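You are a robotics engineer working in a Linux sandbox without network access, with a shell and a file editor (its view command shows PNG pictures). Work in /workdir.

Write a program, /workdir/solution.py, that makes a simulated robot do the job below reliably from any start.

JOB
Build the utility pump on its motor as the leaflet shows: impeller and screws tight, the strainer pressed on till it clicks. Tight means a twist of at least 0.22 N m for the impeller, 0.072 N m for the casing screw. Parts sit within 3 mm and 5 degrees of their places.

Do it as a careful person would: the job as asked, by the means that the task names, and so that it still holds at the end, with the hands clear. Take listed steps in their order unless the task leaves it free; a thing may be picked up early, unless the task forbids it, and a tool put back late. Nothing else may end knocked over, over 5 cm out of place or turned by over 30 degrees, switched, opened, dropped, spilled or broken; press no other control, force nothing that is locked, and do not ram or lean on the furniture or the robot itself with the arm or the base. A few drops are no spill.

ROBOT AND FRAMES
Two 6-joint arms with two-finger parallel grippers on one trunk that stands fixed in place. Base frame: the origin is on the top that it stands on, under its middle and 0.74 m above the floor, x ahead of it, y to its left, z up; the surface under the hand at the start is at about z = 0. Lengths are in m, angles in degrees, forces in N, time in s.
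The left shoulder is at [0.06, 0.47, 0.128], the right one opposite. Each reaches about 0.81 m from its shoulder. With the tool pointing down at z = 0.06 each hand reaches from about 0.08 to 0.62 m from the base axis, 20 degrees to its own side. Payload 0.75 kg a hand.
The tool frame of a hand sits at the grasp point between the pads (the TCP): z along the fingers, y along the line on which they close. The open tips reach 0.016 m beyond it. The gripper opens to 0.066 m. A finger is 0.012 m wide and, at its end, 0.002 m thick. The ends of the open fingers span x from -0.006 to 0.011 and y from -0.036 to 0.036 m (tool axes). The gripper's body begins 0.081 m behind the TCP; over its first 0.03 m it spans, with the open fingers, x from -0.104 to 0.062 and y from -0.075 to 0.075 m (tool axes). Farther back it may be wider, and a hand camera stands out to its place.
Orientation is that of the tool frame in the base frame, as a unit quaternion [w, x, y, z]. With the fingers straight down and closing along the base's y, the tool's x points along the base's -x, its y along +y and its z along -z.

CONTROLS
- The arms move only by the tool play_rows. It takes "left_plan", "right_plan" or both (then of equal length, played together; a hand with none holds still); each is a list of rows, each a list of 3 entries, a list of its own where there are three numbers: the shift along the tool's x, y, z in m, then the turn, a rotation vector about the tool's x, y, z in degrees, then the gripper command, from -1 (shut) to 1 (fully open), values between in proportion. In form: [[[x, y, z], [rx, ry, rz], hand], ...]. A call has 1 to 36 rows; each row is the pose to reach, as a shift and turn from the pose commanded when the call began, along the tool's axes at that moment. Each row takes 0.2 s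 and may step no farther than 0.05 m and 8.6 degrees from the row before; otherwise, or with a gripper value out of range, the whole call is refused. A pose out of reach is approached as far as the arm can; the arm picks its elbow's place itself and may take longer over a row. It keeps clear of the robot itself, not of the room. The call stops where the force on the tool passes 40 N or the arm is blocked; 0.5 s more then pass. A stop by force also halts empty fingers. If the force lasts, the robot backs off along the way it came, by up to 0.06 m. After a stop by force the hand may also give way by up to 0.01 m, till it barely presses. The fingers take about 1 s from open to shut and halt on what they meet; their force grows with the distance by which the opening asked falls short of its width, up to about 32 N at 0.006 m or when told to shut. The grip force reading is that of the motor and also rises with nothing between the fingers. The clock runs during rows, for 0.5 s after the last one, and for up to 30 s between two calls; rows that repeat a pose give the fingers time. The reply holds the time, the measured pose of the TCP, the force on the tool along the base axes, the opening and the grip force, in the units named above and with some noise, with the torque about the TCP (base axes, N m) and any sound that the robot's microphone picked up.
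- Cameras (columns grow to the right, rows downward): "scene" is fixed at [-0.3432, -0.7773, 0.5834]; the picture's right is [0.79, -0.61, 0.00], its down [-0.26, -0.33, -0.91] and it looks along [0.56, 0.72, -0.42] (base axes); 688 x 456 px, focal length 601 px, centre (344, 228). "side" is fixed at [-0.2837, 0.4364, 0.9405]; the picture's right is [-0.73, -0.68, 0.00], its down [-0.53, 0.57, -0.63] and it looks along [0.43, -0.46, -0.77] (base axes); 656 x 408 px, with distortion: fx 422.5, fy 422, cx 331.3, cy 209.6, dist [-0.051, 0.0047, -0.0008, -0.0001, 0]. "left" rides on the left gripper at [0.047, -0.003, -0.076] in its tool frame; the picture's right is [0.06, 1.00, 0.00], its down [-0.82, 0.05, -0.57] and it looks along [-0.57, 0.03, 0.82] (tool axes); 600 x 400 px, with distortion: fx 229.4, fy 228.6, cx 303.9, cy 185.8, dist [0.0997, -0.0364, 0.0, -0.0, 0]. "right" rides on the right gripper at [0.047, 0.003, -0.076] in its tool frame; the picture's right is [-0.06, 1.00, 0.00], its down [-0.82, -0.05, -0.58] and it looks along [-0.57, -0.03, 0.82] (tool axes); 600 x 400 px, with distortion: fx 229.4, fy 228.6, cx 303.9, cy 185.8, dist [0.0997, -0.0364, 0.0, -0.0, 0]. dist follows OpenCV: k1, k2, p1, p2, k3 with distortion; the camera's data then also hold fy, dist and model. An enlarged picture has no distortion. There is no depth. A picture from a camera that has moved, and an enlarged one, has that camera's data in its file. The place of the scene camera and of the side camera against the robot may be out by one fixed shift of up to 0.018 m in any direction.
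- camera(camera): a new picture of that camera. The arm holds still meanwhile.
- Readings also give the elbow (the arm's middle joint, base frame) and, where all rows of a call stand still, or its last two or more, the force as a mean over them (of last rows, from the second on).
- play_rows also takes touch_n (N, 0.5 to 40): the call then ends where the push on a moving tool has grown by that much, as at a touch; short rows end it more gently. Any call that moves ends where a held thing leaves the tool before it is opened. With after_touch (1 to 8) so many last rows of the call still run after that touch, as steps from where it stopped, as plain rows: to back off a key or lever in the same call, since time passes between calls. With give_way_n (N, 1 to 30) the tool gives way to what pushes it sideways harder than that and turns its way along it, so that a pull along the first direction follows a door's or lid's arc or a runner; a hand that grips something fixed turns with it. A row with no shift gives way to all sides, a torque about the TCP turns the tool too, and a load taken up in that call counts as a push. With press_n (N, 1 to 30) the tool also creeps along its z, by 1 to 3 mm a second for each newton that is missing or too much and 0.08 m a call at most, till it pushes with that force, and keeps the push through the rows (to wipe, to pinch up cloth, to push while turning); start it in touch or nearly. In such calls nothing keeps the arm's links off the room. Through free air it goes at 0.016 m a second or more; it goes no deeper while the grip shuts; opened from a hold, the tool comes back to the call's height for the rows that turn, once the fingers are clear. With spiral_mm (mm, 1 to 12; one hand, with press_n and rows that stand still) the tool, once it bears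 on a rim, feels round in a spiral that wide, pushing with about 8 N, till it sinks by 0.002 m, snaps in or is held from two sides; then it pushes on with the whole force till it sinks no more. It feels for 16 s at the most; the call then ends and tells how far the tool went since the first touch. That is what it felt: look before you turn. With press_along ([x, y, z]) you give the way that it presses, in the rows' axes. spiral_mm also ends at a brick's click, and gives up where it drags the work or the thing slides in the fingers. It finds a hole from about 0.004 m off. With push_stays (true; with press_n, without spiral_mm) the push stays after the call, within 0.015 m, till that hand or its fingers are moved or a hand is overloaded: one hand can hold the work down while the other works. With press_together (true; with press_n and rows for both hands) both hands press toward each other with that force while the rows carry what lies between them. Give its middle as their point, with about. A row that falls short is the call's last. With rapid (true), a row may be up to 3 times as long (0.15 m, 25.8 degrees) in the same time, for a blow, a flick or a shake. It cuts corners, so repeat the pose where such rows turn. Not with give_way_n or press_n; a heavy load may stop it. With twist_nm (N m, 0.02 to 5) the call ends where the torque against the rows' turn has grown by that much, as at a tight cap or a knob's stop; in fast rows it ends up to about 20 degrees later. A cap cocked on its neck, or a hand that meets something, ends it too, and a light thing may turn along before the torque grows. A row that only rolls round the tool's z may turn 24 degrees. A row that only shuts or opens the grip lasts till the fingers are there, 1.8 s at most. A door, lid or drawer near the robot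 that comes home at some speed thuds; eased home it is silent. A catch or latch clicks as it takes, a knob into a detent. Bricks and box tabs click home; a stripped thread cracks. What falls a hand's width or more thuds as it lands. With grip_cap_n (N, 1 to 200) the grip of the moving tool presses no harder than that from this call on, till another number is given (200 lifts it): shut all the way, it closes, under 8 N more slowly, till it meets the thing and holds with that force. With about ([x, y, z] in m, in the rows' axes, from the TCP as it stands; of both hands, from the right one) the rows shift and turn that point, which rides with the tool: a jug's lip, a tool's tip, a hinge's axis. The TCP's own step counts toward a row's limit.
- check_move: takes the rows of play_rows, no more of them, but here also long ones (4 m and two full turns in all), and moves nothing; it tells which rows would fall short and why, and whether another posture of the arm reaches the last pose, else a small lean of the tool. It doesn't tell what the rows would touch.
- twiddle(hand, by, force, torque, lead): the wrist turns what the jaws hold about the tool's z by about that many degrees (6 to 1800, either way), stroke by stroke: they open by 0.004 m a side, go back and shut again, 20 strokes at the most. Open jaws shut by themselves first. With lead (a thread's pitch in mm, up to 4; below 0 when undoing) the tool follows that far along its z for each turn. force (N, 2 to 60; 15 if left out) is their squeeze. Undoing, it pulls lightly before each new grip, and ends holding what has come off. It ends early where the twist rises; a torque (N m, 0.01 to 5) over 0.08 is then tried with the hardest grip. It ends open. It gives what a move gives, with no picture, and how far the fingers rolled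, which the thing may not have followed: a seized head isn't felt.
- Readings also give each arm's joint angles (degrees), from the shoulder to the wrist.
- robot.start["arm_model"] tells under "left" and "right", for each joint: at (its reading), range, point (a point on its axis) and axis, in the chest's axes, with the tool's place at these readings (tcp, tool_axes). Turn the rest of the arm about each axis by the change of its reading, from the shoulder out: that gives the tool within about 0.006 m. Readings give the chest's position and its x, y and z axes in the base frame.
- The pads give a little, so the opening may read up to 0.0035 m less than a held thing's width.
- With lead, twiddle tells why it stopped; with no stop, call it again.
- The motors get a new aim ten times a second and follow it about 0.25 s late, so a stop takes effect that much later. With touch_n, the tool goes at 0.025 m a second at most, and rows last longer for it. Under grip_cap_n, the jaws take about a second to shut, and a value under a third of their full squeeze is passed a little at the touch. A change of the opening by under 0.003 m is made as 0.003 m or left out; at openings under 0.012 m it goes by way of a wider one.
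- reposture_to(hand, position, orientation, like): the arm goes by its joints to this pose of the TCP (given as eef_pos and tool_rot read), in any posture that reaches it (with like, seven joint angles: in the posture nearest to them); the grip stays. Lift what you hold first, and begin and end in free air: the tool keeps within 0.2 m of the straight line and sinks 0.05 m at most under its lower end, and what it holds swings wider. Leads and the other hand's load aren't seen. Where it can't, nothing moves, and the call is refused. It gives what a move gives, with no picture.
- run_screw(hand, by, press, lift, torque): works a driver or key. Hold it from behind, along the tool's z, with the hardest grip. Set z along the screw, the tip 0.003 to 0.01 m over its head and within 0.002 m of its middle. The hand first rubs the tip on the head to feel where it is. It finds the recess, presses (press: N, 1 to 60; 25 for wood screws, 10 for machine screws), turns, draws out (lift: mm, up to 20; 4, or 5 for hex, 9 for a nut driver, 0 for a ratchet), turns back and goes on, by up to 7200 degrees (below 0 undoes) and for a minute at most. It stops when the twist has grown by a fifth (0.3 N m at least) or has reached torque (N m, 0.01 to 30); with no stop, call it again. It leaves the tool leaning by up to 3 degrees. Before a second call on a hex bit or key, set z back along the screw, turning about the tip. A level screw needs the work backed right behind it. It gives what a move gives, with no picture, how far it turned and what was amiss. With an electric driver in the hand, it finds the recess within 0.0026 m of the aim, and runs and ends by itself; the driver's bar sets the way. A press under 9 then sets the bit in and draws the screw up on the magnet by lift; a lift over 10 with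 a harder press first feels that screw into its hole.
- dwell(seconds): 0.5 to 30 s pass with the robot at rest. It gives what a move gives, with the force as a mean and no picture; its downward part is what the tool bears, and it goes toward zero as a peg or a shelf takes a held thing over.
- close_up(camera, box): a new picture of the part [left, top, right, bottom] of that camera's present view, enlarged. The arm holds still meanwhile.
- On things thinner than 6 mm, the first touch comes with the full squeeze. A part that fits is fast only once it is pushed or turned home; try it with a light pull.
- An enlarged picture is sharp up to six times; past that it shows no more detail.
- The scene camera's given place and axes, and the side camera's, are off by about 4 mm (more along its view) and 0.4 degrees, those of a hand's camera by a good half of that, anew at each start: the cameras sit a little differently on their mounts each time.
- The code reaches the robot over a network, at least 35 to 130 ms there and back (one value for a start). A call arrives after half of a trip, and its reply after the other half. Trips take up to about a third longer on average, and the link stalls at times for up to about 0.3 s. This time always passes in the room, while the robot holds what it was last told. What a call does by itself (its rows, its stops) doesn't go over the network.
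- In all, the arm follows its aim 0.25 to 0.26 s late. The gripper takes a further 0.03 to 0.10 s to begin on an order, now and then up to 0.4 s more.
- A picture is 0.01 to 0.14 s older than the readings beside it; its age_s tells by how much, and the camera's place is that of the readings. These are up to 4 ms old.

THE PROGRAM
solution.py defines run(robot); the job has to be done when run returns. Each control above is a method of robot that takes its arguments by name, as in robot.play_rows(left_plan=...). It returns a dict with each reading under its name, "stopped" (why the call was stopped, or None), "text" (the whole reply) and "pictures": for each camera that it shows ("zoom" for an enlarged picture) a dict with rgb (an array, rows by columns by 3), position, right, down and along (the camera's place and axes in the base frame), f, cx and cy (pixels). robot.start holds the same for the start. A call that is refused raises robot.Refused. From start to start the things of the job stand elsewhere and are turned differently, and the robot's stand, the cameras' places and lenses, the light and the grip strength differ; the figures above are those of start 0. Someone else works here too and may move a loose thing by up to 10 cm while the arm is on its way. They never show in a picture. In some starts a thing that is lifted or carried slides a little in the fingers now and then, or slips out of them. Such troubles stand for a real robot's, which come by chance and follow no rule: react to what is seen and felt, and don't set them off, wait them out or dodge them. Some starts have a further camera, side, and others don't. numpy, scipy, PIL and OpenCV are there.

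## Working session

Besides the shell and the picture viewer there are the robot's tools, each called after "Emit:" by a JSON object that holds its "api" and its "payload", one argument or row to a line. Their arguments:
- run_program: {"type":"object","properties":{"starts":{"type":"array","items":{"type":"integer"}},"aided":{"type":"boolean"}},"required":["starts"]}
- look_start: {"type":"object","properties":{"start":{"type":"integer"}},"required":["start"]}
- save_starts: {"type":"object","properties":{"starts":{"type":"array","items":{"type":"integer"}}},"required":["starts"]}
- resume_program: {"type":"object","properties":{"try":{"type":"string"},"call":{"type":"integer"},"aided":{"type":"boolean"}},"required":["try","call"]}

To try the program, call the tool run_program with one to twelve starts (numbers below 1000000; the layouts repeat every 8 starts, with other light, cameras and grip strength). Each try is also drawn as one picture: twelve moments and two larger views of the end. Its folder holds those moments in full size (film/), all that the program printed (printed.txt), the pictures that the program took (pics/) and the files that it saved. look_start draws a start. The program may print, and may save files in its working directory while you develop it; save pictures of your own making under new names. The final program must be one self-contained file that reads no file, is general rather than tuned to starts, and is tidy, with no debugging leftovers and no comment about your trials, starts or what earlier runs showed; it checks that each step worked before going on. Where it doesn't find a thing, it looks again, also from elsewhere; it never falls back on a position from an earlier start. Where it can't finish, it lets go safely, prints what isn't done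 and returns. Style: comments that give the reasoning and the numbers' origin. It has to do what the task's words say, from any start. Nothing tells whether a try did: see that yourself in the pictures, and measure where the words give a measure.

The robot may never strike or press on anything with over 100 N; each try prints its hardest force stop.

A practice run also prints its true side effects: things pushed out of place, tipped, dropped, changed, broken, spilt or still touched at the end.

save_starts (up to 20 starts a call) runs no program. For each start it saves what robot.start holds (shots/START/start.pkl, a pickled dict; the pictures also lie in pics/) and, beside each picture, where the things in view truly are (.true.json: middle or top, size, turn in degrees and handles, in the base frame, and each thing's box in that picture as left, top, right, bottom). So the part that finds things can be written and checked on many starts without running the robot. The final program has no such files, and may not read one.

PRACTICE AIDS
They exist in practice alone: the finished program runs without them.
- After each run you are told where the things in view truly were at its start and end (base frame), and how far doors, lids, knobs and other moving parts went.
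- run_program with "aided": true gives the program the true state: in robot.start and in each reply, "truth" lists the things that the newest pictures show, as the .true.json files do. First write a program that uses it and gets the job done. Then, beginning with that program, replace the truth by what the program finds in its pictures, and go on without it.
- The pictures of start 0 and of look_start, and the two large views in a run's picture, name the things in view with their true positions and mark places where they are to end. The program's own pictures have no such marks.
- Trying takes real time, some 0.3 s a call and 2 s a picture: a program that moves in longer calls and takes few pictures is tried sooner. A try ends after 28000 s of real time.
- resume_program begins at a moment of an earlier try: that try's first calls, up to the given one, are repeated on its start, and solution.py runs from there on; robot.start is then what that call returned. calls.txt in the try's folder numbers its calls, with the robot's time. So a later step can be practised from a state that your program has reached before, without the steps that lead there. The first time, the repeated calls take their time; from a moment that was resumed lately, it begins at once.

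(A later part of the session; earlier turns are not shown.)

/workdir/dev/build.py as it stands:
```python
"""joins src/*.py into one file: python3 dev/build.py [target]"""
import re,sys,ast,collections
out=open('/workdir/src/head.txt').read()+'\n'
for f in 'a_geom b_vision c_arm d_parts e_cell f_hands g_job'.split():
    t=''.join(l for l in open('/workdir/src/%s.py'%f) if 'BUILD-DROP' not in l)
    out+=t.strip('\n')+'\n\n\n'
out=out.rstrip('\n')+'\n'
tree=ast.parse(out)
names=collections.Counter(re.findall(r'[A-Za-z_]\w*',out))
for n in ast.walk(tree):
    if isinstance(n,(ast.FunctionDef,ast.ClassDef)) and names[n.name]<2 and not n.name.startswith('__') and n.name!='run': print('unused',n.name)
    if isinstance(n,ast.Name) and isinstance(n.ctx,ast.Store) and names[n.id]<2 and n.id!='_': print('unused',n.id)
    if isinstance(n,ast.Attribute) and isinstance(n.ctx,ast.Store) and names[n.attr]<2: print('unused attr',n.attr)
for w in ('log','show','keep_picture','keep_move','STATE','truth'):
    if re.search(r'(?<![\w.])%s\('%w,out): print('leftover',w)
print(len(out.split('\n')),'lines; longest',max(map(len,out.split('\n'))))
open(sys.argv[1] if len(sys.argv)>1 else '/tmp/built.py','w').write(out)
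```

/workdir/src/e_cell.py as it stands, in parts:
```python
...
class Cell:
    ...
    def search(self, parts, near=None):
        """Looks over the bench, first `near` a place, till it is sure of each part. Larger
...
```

Emit:
{"api": "resume_program", "payload": {
  "try": "076_start115",
  "call": 906,
  "aided": true
}}

```text
start 115: the program ran to its end; ended at 1250 s after 43 calls; force stops 0; side effects: up driver is still touched; picture: runs/081_start115/film.png
truly, at the start (base frame, m): seal seat middle [0.017, 0.243, 0.005], turned -60.0 degrees; shaft seal middle [0.064, 0.308, 0.006], turned -68.0 degrees; casing gasket middle [0.202, 0.353, 0.016], turned -91.0 degrees; volute casing middle [0.23, -0.197, 0.025], turned -76.0 degrees; impeller middle [0.028, 0.124, 0.006], turned -103.0 degrees; casing screw middle [0.041, -0.136, 0.029], turned -55.0 degrees; casing screw middle [0.064, -0.169, 0.029], turned -55.0 degrees; casing screw middle [0.087, -0.201, 0.029], turned -55.0 degrees; inlet strainer middle [0.194, -0.35, 0.012], turned -104.0 degrees; leaflet middle [0.449, -0.073, 0.133], turned -93.0 degrees; gasket rest middle [0.202, 0.353, 0.007], turned -91.0 degrees; screw holder middle [0.064, -0.169, 0.012], turned -55.0 degrees; stubby screwdriver middle [0.064, -0.308, 0.054], turned 52.0 degrees; driver holder middle [0.064, -0.312, 0.018], turned -118.0 degrees
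truly, at the end (base frame, m): casing gasket middle [0.176, 0.029, 0.102], turned -158.0 degrees; volute casing middle [0.185, 0.019, 0.129], turned -90.0 degrees; impeller middle [0.176, 0.03, 0.127], turned 36.0 degrees; casing screw middle [0.142, -0.019, 0.119], turned 120.0 degrees; casing screw middle [0.142, 0.079, 0.119], turned -75.0 degrees; casing screw middle [0.236, 0.03, 0.119], turned 34.0 degrees; inlet strainer middle [0.194, -0.35, 0.012], turned -104.0 degrees; stubby screwdriver middle [0.134, 0.064, 0.243], turned 94.0 degrees; gasket rest middle [0.202, 0.352, 0.007], turned -91.0 degrees; screw holder middle [0.064, -0.169, 0.012], turned -55.0 degrees; leaflet middle [0.449, -0.073, 0.133], turned -93.0 degrees
-75.0 [0.12, 0.07, -0.03] [4.2, 15.1, 5.1]
-170:-75.0 t0.08 z224.3; -164:-75.0 t0.12 z225.4; -158:-75.0 t0.08 z226.7; -152:-75.0 t0.07 z226.8; -146:-75.0 t0.14 z226.8; -140:-75.0 t0.08 z226.8; -134:-75.0 t0.08 z224.9; -128:-75.0 t0.11 z225.8; -122:-75.0 t0.09 z226.3; -116:-75.0 t0.05 z226.1; -110:-75.0 t0.08 z226.1; -104:-75.0 t0.10 z226.3; -98:-75.0 t0.14 z228.7; -92:-75.0 t0.11 z229.4; -86:-75.0 t0.10 z229.5; -80:-75.0 t0.09 z228.7; -74:-75.0 t0.14 z227.0; -68:-75.0 t0.10 z228.9; -62:-75.0 t0.11 z226.9; -56:-75.0 t0.08 z228.5; -75.0
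```

```bash
cd /workdir; cat > dev/yawstat.py <<'E'
import re,glob,sys
for d in sorted(glob.glob('/workdir/runs/0[3-9]*')):
    try: L=open(d+'/log.txt').read().split('\n')
    except: continue
    step=-1; Y={}
    for l in L:
        m=re.search(r'STEP (\d+)',l)
        if m: step=int(m.group(1))
        m=re.search(r'TRUTH casing screw \[(.*?)\] (\S+)',l)
        if m:
            p=[float(x) for x in m.group(1).split()]
            if p[2]>110: Y.setdefault((round(p[0],-1),round(p[1],-1)),{})['a' if p[2]>123 else 'z' if step>=18 else 'm']=float(m.group(2))
    o=['%.0f'%((v['z']-v['a'])%360) for v in Y.values() if 'a' in v and 'z' in v]
    if o: print(d.split('/')[-1],o,end='; ')
E
python3 dev/yawstat.py; awk '$1>=480 && $1<=520 {printf "%s:%s%s ",$1,$2,($4=="play_rows"?"":"["substr($4,1,5)"]")}' runs/076_start115/calls.txt;  cat > solution.py <<'E'
def run(robot):
    for cam in ('scene','right','left'): robot.camera(camera=cam)
E
```

```text
054_start41 ['149', '164', '142']; 054_start43 ['172', '173', '104']; 054_start47 ['91', '141', '176']; 057_start56 ['152']; 057_start57 ['182', '170', '129']; 057_start59 ['171', '175', '137']; 057_start60 ['175', '160', '166']; 057_start61 ['153', '166', '181']; 057_start62 ['130', '158', '173']; 057_start64 ['168', '159', '113']; 057_start65 ['177', '191', '131']; 480:559.5 481:560.3 482:561.6 483:564.4 484:564.5[close] 485:565.2[check] 486:567.6 487:567.6[close] 488:570.1 489:571.8 490:571.9[close] 491:574.4 492:576.1 493:577.9 494:578.0[close] 495:579.9 496:580.6 497:581.4 498:581.6[close] 499:583.4 500:584.6 501:585.8 502:586.5 503:587.3 504:589.3 505:590.9 506:590.9[close] 507:591.1[check] 508:594.3 509:594.4[check] 510:597.6 511:599.4 512:599.4[close] 513:601.3 514:602.5 515:603.2 516:604.4 517:607.6 518:610.3 519:611.1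 520:611.2[close] 
```

```bash
cd /workdir && cp solution.py /tmp/probe_last.py && python3 dev/build.py solution.py && wc -l solution.py dev/built_076.py && diff solution.py dev/built_076.py | head -80
```

```text
2220 lines; longest 132
  2219 solution.py
  2207 dev/built_076.py
  4426 total
1072,1082d1071
< def room_at_mast(points):
<     """The least distance from some points to the robot's mast: a square pole that leans back
<     by 20 degrees, on a stepped round foot. The sizes are the scene camera's, plus 2 mm. The
<     robot's own check leaves no margin for the errors of its joints."""
<     axis = np.outer(0.036 - 0.36 * points[:, 2], (1, 0))
<     pole = np.linalg.norm(np.maximum(np.abs(points[:, :2] - axis) - 17 * MM, 0), axis=1)
<     out = np.linalg.norm(points[:, :2], axis=1)
<     foot = [np.maximum(out - radius * MM, points[:, 2] - top * MM) for radius, top in ((52, 72), (35, 117))]
<     return float(np.min([np.where(points[:, 2] > 0.1, pole * np.cos(np.radians(20)), 1.0)] + foot))
< 
< 
1132c1121
<         least = room_at_mast(points)
---
>         least = 1.0
1525c1514
<         point, hull = place[:3, 3] + UP * grip.tips, hand_points(grip.opening)
---
>         point = place[:3, 3] + UP * grip.tips
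1542,1543c1531
<                 by_mast = min(room_at_mast(carry(each, hull)) for each in poses)
<                 if room > 1 and min(by_mast, self.clearance(arm, on_bench, grip.opening, (part, part.stands_in))) > 4 * MM:
---
>                 if room > 1 and self.clearance(arm, on_bench, grip.opening, (part, part.stands_in)) > 4 * MM:
1545c1533
<                     cost = (lean + abs(turn) / 10 + 3 * max(0, 12 - room) + 2 * max(0, 12 - by_mast / MM) + 5 * alike
---
>                     cost = (lean + abs(turn) / 10 + 3 * max(0, 12 - room) + 5 * alike
```

```bash
cd /workdir && grep -n "^def \|^class " src/g_job.py && ls runs | tail -8
```

```text
18:def driver_pose(arm, point, lean, tip=UP * 87 * MM):
25:def least_lean(arm, screw):
31:class Job(Hands):
462:def run(robot):
076_start121
076_start122
076_start123
077_start114
078_start115
079_start115
080_start115
081_start115
```

```bash
cd /workdir && sed -n 1,470p src/g_job.py
```

```text
from f_hands import *  # BUILD-DROP


# ---------------------------------------------------------------------------------------
# The job, in the leaflet's order
# ---------------------------------------------------------------------------------------

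# Where each part's foot belongs, above the motor's flange: measured on the built pump.
FOOT = {SEAT: 0.0, SEAL: 10 * MM, IMPELLER: 22 * MM, GASKET: 0.0, CASING: 3.6 * MM, STRAINER: 40.3 * MM}
EAR_HEIGHT = 39.2 * MM  # the tops of the casing's ears
SEATED = 40.1 * MM  # a screw head's underside, once it bears on its ear
SCREW_PITCH = 0.8 * MM
# Twist beyond the wrist's own friction. That is known to 0.03 N m only, so these are two
# thirds more than the job asks.
IMPELLER_TWIST, SCREW_TWIST = 0.36, 0.12


def driver_pose(arm, point, lean, tip=UP * 87 * MM):
    """The hand at the start of a stroke, with the driver's tip (in the tool's frame) at a point."""
    result = hand_pose((0, 0, 0), arm.outward(point), lean) @ turn_z(-140)
    result[:3, 3] = point - result[:3, :3] @ tip
    return result


def least_lean(arm, screw):
    """How far the driver has to lean for an arm to bring it over a screw."""
    above = carry(screw, UP * (SCREW.height + 18 * MM))
    return next((lean for lean in range(30) if arm.room(driver_pose(arm, above, lean)) > 4), 30)


class Job(Hands):
    def __init__(self, robot):
        super().__init__(robot)
        self.retry = 0  # how often the present step has failed
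        self.calibrated = set()
        self.brought = set()  # parts that have been over the motor, and may be lying on it
        self.loose = {IMPELLER, STRAINER}  # parts that may look home without being fast
        self.screws = {}  # by ear: the pose of the screw in it
        self.ears = {}  # by ear: the pose of its top
        self.stand_home = None  # where the driver's stand belongs, while it is elsewhere
        self.farthest = None  # the screw that it has been moved for

    # ----- steps that several parts share

    def home(self, part):
        return self.motor @ shift(z=FOOT[part])

    def handiest(self):
        return self.nearest_first(self.motor)[0]

    def on_motor(self, arm, part):
        """How high a part is above its place on the motor, at its highest point, and the
        bearing of that point. None if it doesn't show there, or has to be put on anew."""
        if apart(arm.tool, self.motor) > 0.02 or part.radius > 0.04:
            self.look_at(arm, self.home(part)[:3, 3], 0.2)
        self.read_motor(arm)
        home = self.home(part)
        picture = arm.snap(*part.spots(home, 10 * MM))
        guesses = [home @ shift(z=more * MM) @ turn_z(turn) for more in (0, 3, 6, 10, 14) for turn in part.turns]
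        on_shaft, screens = part in (SEAT, SEAL, IMPELLER), [(MOTOR_BODY, self.motor)]
        if part is CASING:  # it may also lie askew on the spigot
            seen = fit_turn(picture, part, locate(picture, part.shape, guesses, 25 * MM, ASKEW, screens), ASKEW)
        else:
            seen = locate(picture, part.shape, guesses, 1.5 * MM, leeway(0.7, 3, 0.3 if on_shaft else 3, 4), screens)
        high = (seen.place - home)[2, 3] + part.radius * np.sin(np.radians(tilt(seen.place)))
        if on_shaft:  # where the line of sight to it meets the shaft tells more than its size does
            eye, top = picture.frame[:3, 3], carry(seen.place, UP * part.height)
            sight = top - eye
            high += max(sight[2] * ((home[:2, 3] - top[:2]) @ sight[:2]) / np.sum(sight[:2] ** 2), -4 * MM)
        log("on motor", part.name, "%.2f" % seen.score, gap(home, seen.place)[:3] / MM, np.degrees(gap(home, seen.place)[3:]), "high %.1f" % (high / MM))  # BUILD-DROP
        # The white seat shows faintly on the bare aluminium, but nothing else fits right at its place.
        least = FAINT if part is SEAT and np.linalg.norm((seen.place - home)[:3, 3]) < 1.3 * MM else FAIR
        fits = seen.score > least and apart(seen.place, home) < (6 if on_shaft else 3) * MM
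        if part is CASING and seen.score > FAIR:
            self.places[part] = as_gripped(part, seen.place)
            # Nothing guides its turn, and a degree puts its ears 1 mm beside the motor's.
            fits = fits and angle_between(seen.place[:3, 0] * (1, 1, 0), home[:3, 0]) < 1.2
        return (high, bearing(-seen.place[:3, 2])) if fits else None

    def fetch(self, part, height):
        """Takes a part in such a way that the hand can bring it to a height over its place."""
        arm = self.take(part, shift(z=height) @ self.home(part))
        self.brought.add(part)
        return arm

    def bring(self, arm, heights, turn=0.0):
        """Lines a hand's load up over its place on the motor, and returns that place."""
        part, casing = arm.load.part, self.home(CASING)

        def look(target):
            nonlocal casing
            self.read_load(arm)
            if part is STRAINER:  # by now the casing hides the motor
                seen = locate(arm.snap(*CASING.spots(casing)), CASING.shape, [casing], 5 * MM,
                              leeway(2, 1, 0.5, 1), [(part.shape, arm.tool @ arm.load.held)])
                casing = seen.place if seen.score > FAIR else casing
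                return pose(target[:3, :3], carry(casing, UP * (FOOT[part] - FOOT[CASING])))
            if part is not CASING:
                self.read_motor(arm)
            return pose(target[:3, :3], self.home(part)[:3, 3])

        foot = self.home(part)[:3, 3]
        target = self.home(part) if part is CASING else facing(arm.load.held, foot, arm.outward(foot) + turn)
        return self.line_up(arm, target, heights, look)

    def press_on(self, part, heights, most, least=10):
        """Presses a part on from the last of some heights, which is 4 mm over what it goes onto."""
        arm = self.fetch(part, heights[1])
        for _ in range(4):
            target = self.bring(arm, heights)
            self.press(arm, target @ inverse(arm.load.held), arm.load.held[:3, 3], most, least)
            if arm.clicked:
                self.loose.discard(part)
            if (arm.tool @ arm.load.held - target)[2, 3] < heights[-1] - 6 * MM:
                self.let_go(arm)
                return arm
            arm.rise(15 * MM, 5 * MM)
        raise Trouble(f"the {part.name} keeps coming down on a rim")

    def mount(self, part, put, tolerance, push):
        """Has a part put on the motor, unless an earlier try has left it there, and then
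        pushed or turned on until it is fast and a picture shows it home."""
        arm = self.handiest()
        self.built.pop(part, None)
        if part not in self.brought or self.on_motor(arm, part) is None:
            arm = put()
        for _ in range(4):
            seen = self.on_motor(arm, part)
            if seen is None:
                raise Trouble(f"the {part.name} doesn't show on the motor as it should")
            if seen[0] < tolerance and part not in self.loose:
                self.places.pop(part, None)
                self.built[part] = shift(z=FOOT[part])
                return
            arm = self.handiest()
            push(arm, seen[1])
        raise Trouble(f"the {part.name} stays loose, or {seen[0] / MM:.0f} mm high")

    # ----- the steps

    def get_ready(self):
        for arm in self.arms:
            if arm not in self.calibrated:
                self.read_fingers(arm)
                if MOTOR not in self.places:
                    self.find_motor(arm)
                self.calibrate(arm)
                self.calibrated.add(arm)
        self.search([CASING, GASKET, HOLDER, IMPELLER, STRAINER, DRIVER, SEAT, SEAL])

    def fit_ring(self, part):
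        """The seat slides down the shaft freely; the seal is tight on it and takes 20 N."""
        clear = MOTOR.height - FOOT[part]
        top = self.home(part)[:3, 3] + UP * part.height
        self.mount(part, lambda: self.press_on(part, (clear + 22 * MM, clear + 4 * MM), 30), 2.2 * MM,
                   lambda arm, _: self.push_with_tips(arm, top, arm.outward(top), 12 * MM, 40))

    def start_impeller(self):
        """The impeller only perches on the shaft's end, so it gets a first turn in the hand."""
        clear = MOTOR.height - FOOT[IMPELLER]
        arm = self.fetch(IMPELLER, clear + 4 * MM)
        target = self.bring(arm, (clear + 25 * MM, clear + 4 * MM), 135)
        if np.linalg.norm(arm.load.held[:2, 3]) > 2.5 * MM or tilt(arm.load.held) > 4:
            raise Trouble("the impeller has slid off the wrist's axis")
        arm.sink((arm.tool @ arm.load.held - target)[2, 3] - clear + 4 * MM)  # to the shaft, and 4 N onto it
        arm.roll_to(135, 12, twist_nm=0.1)
        self.let_go(arm)
        return arm

    def twist_up(self, arm, twist, step, steps):
        """Turns on step by step until the wrist's twist reaches a figure, and tells if it did."""
        for _ in range(steps):
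            if not arm.roll_to(arm.rolled + step):
                break
            readings = [arm.twist]
            while len(readings) < 3 and np.mean(readings) > twist - 0.03:  # a reading's noise is 0.02
                arm.hold_still()
                readings.append(arm.twist)
            log("  twist", np.array(readings), "roll %.1f" % arm.rolled)  # BUILD-DROP
            if np.mean(readings) >= twist:
                return True
        return False

    def turn_impeller(self, arm, _):
        """Strokes of 270 degrees, with a grip light enough to slip, then tightening with a hard one."""
        tips = FOOT[IMPELLER] - 2 * MM  # the pads then cover the disc's rim all the way down
        start = hand_pose(self.motor[:3, 3] + UP * (tips + TIPS), arm.outward(self.motor[:3, 3]) + 135)
        self.travel(arm, [shift(z=30 * MM) @ start], OPENING)
        if arm.come_down(start, np.zeros(3), 20 * MM) > 3 * MM:
            raise Trouble("the fingers came down on the impeller")
        arm.relax()
        free, tight = [], False
        for _ in range(12):  # 5.9 mm of thread at a pitch of 1.25 take 7 strokes
            arm.settle(start, np.zeros(3), 8 * MM)
            arm.shut(15)
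            if abs(arm.opening - 2 * IMPELLER.radius) > 4 * MM:
                break
            if arm.roll_to(135, 12, twist_nm=0.1):
                free.append(arm.twist)
            else:
                arm.shut()
                tight = self.twist_up(arm, np.median(free or [0.16]) + IMPELLER_TWIST, 2.5, 14)
            log("stroke", "%.0f" % arm.rolled, np.array(free), (arm.tool - start)[:3, 3] / MM, arm.force)  # BUILD-DROP
            if tight:
                self.loose.discard(IMPELLER)
                break
            arm.roll_to(-135, opening=OPENING)
        arm.open_to(OPENING)
        arm.rise(HOVER)

    def lay_gasket(self):
        """The finger inside the ring has to stay above the spigot, so the ring is let go
        6 mm up, where it sticks."""
        arm = self.fetch(GASKET, 22 * MM)
        target = self.bring(arm, (50 * MM, 22 * MM))
        arm.sink_to(target[2, 3] + 10.5 * MM, (0, 0, TIPS))
        self.let_go(arm, 13 * MM)  # any wider, and the inner finger would meet the impeller
        return arm

    def push_gasket(self, arm, highest):
        """Pushed at one point, the ring would seesaw; so it is pushed at three."""
        for where in highest + np.array([0, 120, -120]):
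            point = self.motor[:3, 3] + polar(47 * MM, where, GASKET.height)
            outward = arm.outward(point)
            self.push_with_tips(arm, point, outward + wrap(where - 90 - outward, 180), 0.0, 25)

    def fit_casing(self):
        top = self.home(CASING)[:3, 3] + UP * CASING.height
        self.mount(CASING, lambda: self.press_on(CASING, (52 * MM, 33 * MM, 10 * MM), 25, 15), 2.5 * MM,
                   lambda arm, _: self.push_with_tips(arm, top, arm.outward(top), 30 * MM, 25))

    def see_screw(self, arm, ear, spread, picture=None):
        """Measures the place of the screw in an ear anew, and tells whether it shows."""
        screw = self.screws[ear]
        picture = picture or arm.snap((carry(screw, UP * SHANK), 0.032))
        screens = [(EAR_TOP, self.ears[ear])] + ([(arm.load.part.shape, arm.tool @ arm.load.held)] if arm.load else [])
        seen = locate(picture, SCREW.shape, [screw], 3 * MM, spread, screens)
        log("screw", ear, "%.2f" % seen.score, (seen.place - self.ears[ear])[:2, 3] / MM, "head %.2f" % ((seen.place[2, 3] + SHANK - MOTOR.rests) / MM))  # BUILD-DROP
        if seen.score > FAIR:
            self.screws[ear] = upright(seen.place)
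        return seen.score > FAIR

    def insert_screw(self, ear):
        """The screw is held until it stands in the flange's thread. Loose in its narrow
        ear, it may jam and spring out, or knock the casing off its spigot."""
        top = self.motor @ shift(*EARS[ear] * MM, EAR_HEIGHT)
        self.ears[ear], self.screws[ear] = top, shift(z=-EAR_HEIGHT) @ top
        if self.retry and not self.loaded_arm():
            self.look_at(self.handiest(), top[:3, 3], 0.16)
            if self.see_screw(self.handiest(), ear, leeway(1.5, 2, 0.3)):  # an earlier try has left one there
                return
            if self.retry >= 3:  # the trouble may lie with the casing
                self.fit_casing()
        arm = self.loaded_arm() or self.take(SCREW, shift(z=20 * MM) @ top)
        heading = arm.outward(top[:3, 3]) + (0, 25, -25)[self.retry % 3]  # for another view and posture
        self.ears[ear] = self.lower_into(arm, EAR_TOP, top, np.zeros(3), EAR_HEIGHT + 2 * MM, heading)
        self.let_go(arm)
        self.screws[ear] = shift(z=-EAR_HEIGHT) @ self.ears[ear]
        if not self.see_screw(arm, ear, leeway(0.7, 2, 0.3)):
            raise Trouble("a screw doesn't show in its ear")

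    def run_screw_down(self, ear):
        """The fingers are quicker than the driver and can't slip off, but are too weak to
        tighten. They stop short of the seat, as one seated screw would cock the casing."""
        arm, pads = self.handiest(), np.array([3 * MM, 0, TIPS])

        def tips():
            head = carry(self.screws[ear], UP * (SHANK - 1 * MM))
            return np.r_[head[:2], max(head[2], MOTOR.rests + EAR_HEIGHT + 1.8 * MM)]

        def hand(height):
            return grip_pose(tips() + UP * height, arm.outward(tips()) + 100, 0, pads)

        self.travel(arm, [hand(30 * MM)], 20 * MM)
        arm.land(hand(14 * MM), pads, 1.5 * MM)
        if not self.see_screw(arm, ear, leeway(1.5, 0.3, 0.3)):
            raise Trouble("a screw doesn't show in its ear")
        arm.come_down(hand(0), pads, 8 * MM)
        arm.relax()
        for _ in range(13):
            if self.screws[ear][2, 3] + SHANK < MOTOR.rests + SEATED + 1.1 * MM:
                break
            arm.settle(hand(0), pads, 6 * MM)
            arm.shut()
            if arm.opening < 6 * MM:
                arm.open_to(20 * MM)
                raise Trouble("the fingers missed a screw's head")
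            free = arm.roll_to(100, twist_nm=0.1)
            arm.roll_to(-100, opening=15 * MM)
            arm.hold_still()
            self.screws[ear] = shift(z=-SCREW_PITCH * 200 / 360) @ self.screws[ear]
            self.see_screw(arm, ear, leeway(0.1, 1, 0.1))
            if not free:
                break
        arm.open_to(20 * MM)
        arm.rise(30 * MM)

    def see_driver(self):
        """Looks at the driver in its stand, and returns the stand's place."""
        arm = self.nearest_first(self.find(DRIVER))[0]
        self.look_at(arm, carry(self.places[DRIVER], UP * DRIVER.height / 2), 0.22)
        if not self.look_again(arm, DRIVER, 8 * MM):
            raise Trouble("the screwdriver doesn't show in its stand")
        self.see_stand(arm, self.places[DRIVER])
        return self.places[STAND]

    def move_stand(self, spot):
        """Carries the stand, with the driver in it, to a spot on the bench, without turning it."""
        def there(place):
            return shift(*spot[:2] - place[:2, 3]) @ place

        if apart(self.see_driver(), shift(*spot)) > 0.02:
            arm = self.take(STAND, there(self.places[STAND]))
            self.set_down(arm, there(arm.load.origin))
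            if apart(self.see_driver(), shift(*spot)) > 0.02:
                raise Trouble("the screwdriver's stand isn't where it was set down")

    def hand_driver_over(self):
        """Leaning by more than 12 degrees, the bit slips in the cross. If the arm on the
        driver's side would have to, it brings the driver to where the other arm can take it."""
        arm = self.nearest_first(self.find(DRIVER) if self.stand_home is None else self.stand_home)[0]
        other = next(each for each in self.arms if each is not arm)
        farthest = max(self.screws.values(), key=partial(least_lean, arm))
        if least_lean(arm, farthest) <= 12 or least_lean(other, farthest) > 0:
            return
        if self.stand_home is None:
            self.stand_home = self.see_driver()

        def ease(spot):
            """Both arms have to lift their load there, and to keep off the mast and the pump."""
            heading = arm.outward(spot) + wrap(bearing(self.stand_home[:3, 0]) - arm.outward(spot), 90)
            grasp = grip_pose(spot + UP * GRIPS[STAND].tips, heading)
            return min(arm.room(shift(z=0.05) @ grasp), other.room(hand_pose(spot + UP * 0.15, other.outward(spot))),
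                       (np.linalg.norm(spot) - 0.14) / 0.002, self.clearance(arm, [grasp], OPENING, (STAND, DRIVER)) / MM - 3)

        # Beside the jig, as the leaflet stands behind it.
        spots = [np.array([x, y, 0]) for x in np.arange(0, 0.35, 0.01) for y in np.arange(-0.15, 0.15, 0.005)]
        spots = [spot for spot in spots if carry(inverse(self.motor), spot)[0] < 0.105
                 and self.room_at(STAND.foot + spot, (STAND, DRIVER)) > 6 * MM]
        spot = max(spots, key=ease, default=None)
        log("spot", spot, ease(spot))  # BUILD-DROP
        if spot is not None and ease(spot) > 3:
            self.farthest = farthest
            self.move_stand(spot)

    def tighten_screw(self, ear):
        """Strokes of 275 degrees, of which up to 90 go by before the bit drops into the cross.
        For the far ears the driver has to lean, which the cross allows under a firm push."""
        arm = self.loaded_arm() or self.take(DRIVER, self.farthest)

        def recess():
            return carry(self.screws[ear], UP * SCREW.height)

        def hand(height, lean, tip=None):
            return driver_pose(arm, recess() + UP * height, lean, arm.load.held[:3, 3] if tip is None else tip)

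        def in_recess():
            miss = carry(arm.tool, tip) - recess()
            log("bit at", miss / MM, arm.force, "roll %.0f" % arm.rolled)  # BUILD-DROP
            return np.linalg.norm(miss[:2]) < 2.5 * MM and -9 * MM < miss[2] < -2.5 * MM

        lean = least_lean(arm, self.screws[ear])
        self.travel(arm, [hand(18 * MM, lean)])
        log("tighten", ear, "lean", lean)  # BUILD-DROP
        for _ in range(8):
            arm.roll_to(-140)
            arm.hold_still()
            picture = arm.snap(*DRIVER.spots(arm.tool @ arm.load.held), (recess(), 25 * MM))
            self.read_load(arm, picture)
            log_screws()  # BUILD-DROP
            tip = arm.load.held[:3, 3]
            if tip[2] < 79 * MM or tilt(arm.load.held) > 7:  # higher up, the pads' taper squeezes it out
                raise Trouble("the screwdriver has shifted in the fingers")
            self.see_screw(arm, ear, leeway(1.5, 0.3, 0.3), picture)
            arm.land(hand(3 * MM, lean), tip, 0.7 * MM)
            arm.sink(carry(arm.tool, tip)[2] - recess()[2] + 4.5 * MM, 2.6 * MM)
            arm.glide(arm.aim + arm.strain(arm.joints, 11 * arm.tool[:3, 2], tip), 2)
            tight = False
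            if in_recess():
                # With the wrist's axis on the screw, the driver swings into line by itself.
                arm.play([arm.aim + arm.joints_for(hand(0, lean, UP * tip[2])) - arm.joints_for(hand(0, lean))])
                # A faster turn would run on after the stop, and force the bit out of the cross.
                arm.roll_to(135, 4, twist_nm=SCREW_TWIST)
                tight = "torque" in str(arm.reply["stopped"]) and in_recess()
                log("rolled %.0f" % arm.rolled, tight, repr(arm.reply["stopped"]))  # BUILD-DROP
            arm.rise(recess()[2] + 13 * MM - carry(arm.tool, tip)[2], 6 * MM)
            if arm.adrift:
                arm.anchor()
            if tight:
                return
        raise Trouble("a screw doesn't get tight")

    def return_driver(self):
        if self.loaded_arm():
            self.put_back(self.loaded_arm())
        if self.farthest is None:
            self.see_driver()
        else:
            self.move_stand(self.stand_home[:3, 3])

    def push_strainer(self, arm, _):
        """It drops on to 1 mm above its place, so only the click tells that it is fast. Of the
        arm's strain two thirds arrive, and the click may take 25 N."""
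        top = self.home(STRAINER)[:3, 3] + UP * STRAINER.height
        self.push_with_tips(arm, top, arm.outward(top), 20 * MM, 45, 45)
        if arm.clicked:
            self.loose.discard(STRAINER)

    # ----- the whole

    def steps(self):
        ears = list(enumerate(("first", "second", "third")))
        return ([("find the motor and the parts", self.get_ready),
                 ("fit the seal seat", partial(self.fit_ring, SEAT)),
                 ("fit the shaft seal", partial(self.fit_ring, SEAL)),
                 ("screw the impeller on", partial(self.mount, IMPELLER, self.start_impeller, 2.5 * MM, self.turn_impeller)),
                 ("fit the gasket", partial(self.mount, GASKET, self.lay_gasket, 3 * MM, self.push_gasket)),
                 ("fit the casing", self.fit_casing)]
                + [(f"put the {nth} screw in", partial(self.insert_screw, ear)) for ear, nth in ears]
                + [(f"run the {nth} screw down", partial(self.run_screw_down, ear)) for ear, nth in ears]
                + [("bring the screwdriver within reach", self.hand_driver_over)]
                # Twice round, as each screw may ease those before it.
                + [(f"{verb} the {nth} screw", partial(self.tighten_screw, ear))
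                   for verb in ("tighten", "check") for ear, nth in ears]
                + [("put the screwdriver back", self.return_driver),
                   ("press the strainer on", partial(self.mount, STRAINER, partial(
                       self.press_on, STRAINER, (36 * MM, 17.5 * MM), 10), 2.5 * MM, self.push_strainer))])

    def back_off(self, keep=None):
        """Frees the hands after trouble. A load goes back to its place, to be taken anew."""
        for arm in self.arms:
            if arm.tool[2, 3] < 0.25:
                arm.open_to(arm.opening + 6 * MM)
                arm.rise(HOVER, 6 * MM)
            if self.carrying(arm) and arm.load.part is not keep:
                self.brought.discard(arm.load.part)
                self.put_back(arm)

    def attempt(self, name, step):
        self.spoilt = []
        for retry in range(6):
            self.retry, self.grasp = retry, None
            try:
                if retry:  # a screw is no easier to get into its holder than into its ear
                    self.back_off(SCREW if retry % 3 else None)
                step()
                return True
            except Trouble as trouble:
                print(f"Trying to {name}: {trouble}.")
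                log("TROUBLE", name, trouble)  # BUILD-DROP
                self.spoilt += [self.grasp] if self.grasp else []
        return False

    def withdraw(self):
        """Leaves the hands empty and clear of everything, whatever has gone before."""
        if self.loaded_arm() and not self.attempt("put down what is held", self.back_off):
            self.attempt("lay it on the bench", self.lay_down)
        for arm in self.arms:
            self.attempt(f"park the {arm.name} arm", partial(self.park, arm))


def run(robot):
    job = Job(robot)
    left = job.steps()
    while left and job.attempt(*left[0]):
        left.pop(0)
    job.withdraw()
    print("Not done: " + ", ".join(name for name, _ in left) + "." if left else "The pump is built.")
```

```bash
cd /workdir && cat /tmp/probe_last.py | head -30; sed -n 500,508p runs/076_start115/calls.txt | cut -c1-200; wc -l runs/076_start115/calls.txt; ls runs/081_start115
```

```text
def run(robot):
    for cam in ('scene','right','left'): robot.camera(camera=cam)
500 584.6 s play_rows
501 585.8 s play_rows
502 586.5 s play_rows
503 587.3 s play_rows
504 589.3 s play_rows
505 590.9 s play_rows
506 590.9 s close_up
507 591.1 s check_move
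508 594.3 s play_rows
1000 runs/076_start115/calls.txt
calls.txt
film
film.png
pics
printed.txt
solution.py
```

```bash
cd /workdir && cat dev/yawstat.py | head -40; python3 dev/yawstat.py 2>&1 | tail -30 | cut -c1-200
```

```text
import re,glob,sys
for d in sorted(glob.glob('/workdir/runs/0[3-9]*')):
    try: L=open(d+'/log.txt').read().split('\n')
    except: continue
    step=-1; Y={}
    for l in L:
        m=re.search(r'STEP (\d+)',l)
        if m: step=int(m.group(1))
        m=re.search(r'TRUTH casing screw \[(.*?)\] (\S+)',l)
        if m:
            p=[float(x) for x in m.group(1).split()]
            if p[2]>110: Y.setdefault((round(p[0],-1),round(p[1],-1)),{})['a' if p[2]>123 else 'z' if step>=18 else 'm']=float(m.group(2))
    o=['%.0f'%((v['z']-v['a'])%360) for v in Y.values() if 'a' in v and 'z' in v]
    if o: print(d.split('/')[-1],o,end='; ')
054_start41 ['149', '164', '142']; 054_start43 ['172', '173', '104']; 054_start47 ['91', '141', '176']; 057_start56 ['152']; 057_start57 ['182', '170', '129']; 057_start59 ['171', '175', '137']; 057_s
```

```bash
cd /workdir && cp solution.py dev/built_082.py && cp /tmp/probe_last.py solution.py
```

```text
(no output)
```

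Emit:
{"api": "resume_program", "payload": {
  "try": "076_start115",
  "call": 506,
  "aided": true
}}

```text
start 115: the program ran to its end; ended at 591 s after 3 calls; force stops 0; side effects: none; picture: runs/082_start115/film.png
truly, at the start (base frame, m): seal seat middle [0.017, 0.243, 0.005], turned -60.0 degrees; shaft seal middle [0.064, 0.308, 0.006], turned -68.0 degrees; casing gasket middle [0.202, 0.353, 0.016], turned -91.0 degrees; volute casing middle [0.23, -0.197, 0.025], turned -76.0 degrees; impeller middle [0.028, 0.124, 0.006], turned -103.0 degrees; casing screw middle [0.041, -0.136, 0.029], turned -55.0 degrees; casing screw middle [0.064, -0.169, 0.029], turned -55.0 degrees; casing screw middle [0.087, -0.201, 0.029], turned -55.0 degrees; inlet strainer middle [0.194, -0.35, 0.012], turned -104.0 degrees; leaflet middle [0.449, -0.073, 0.133], turned -93.0 degrees; gasket rest middle [0.202, 0.353, 0.007], turned -91.0 degrees; screw holder middle [0.064, -0.169, 0.012], turned -55.0 degrees; stubby screwdriver middle [0.064, -0.308, 0.054], turned 52.0 degrees; driver holder middle [0.064, -0.312, 0.018], turned -118.0 degrees
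truly, at the end (base frame, m): seal seat middle [0.176, 0.03, 0.105], turned -34.0 degrees; shaft seal middle [0.176, 0.03, 0.116], turned -55.0 degrees; casing gasket middle [0.176, 0.029, 0.102], turned -158.0 degrees; volute casing middle [0.184, 0.018, 0.129], turned -90.0 degrees; impeller middle [0.176, 0.03, 0.127], turned 36.0 degrees; casing screw middle [0.142, -0.019, 0.124], turned -67.0 degrees; casing screw middle [0.142, 0.079, 0.124], turned -58.0 degrees; casing screw middle [0.236, 0.03, 0.124], turned -68.0 degrees; inlet strainer middle [0.194, -0.35, 0.012], turned -104.0 degrees; screw holder middle [0.064, -0.169, 0.012], turned -55.0 degrees; gasket rest middle [0.202, 0.352, 0.007], turned -91.0 degrees; leaflet middle [0.449, -0.073, 0.133], turned -93.0 degrees; stubby screwdriver middle [0.064, -0.308, 0.054], turned 52.0 degrees; driver holder middle [0.064, -0.312, 0.018], turned -118.0 degrees
```

```bash
cd /workdir && cp dev/built_082.py solution.py && python3 -c "import ast;ast.parse(open('solution.py').read());print('ok')" && rm -rf /tmp/src_082 && cp -r src /tmp/src_082
```

```text
ok
```

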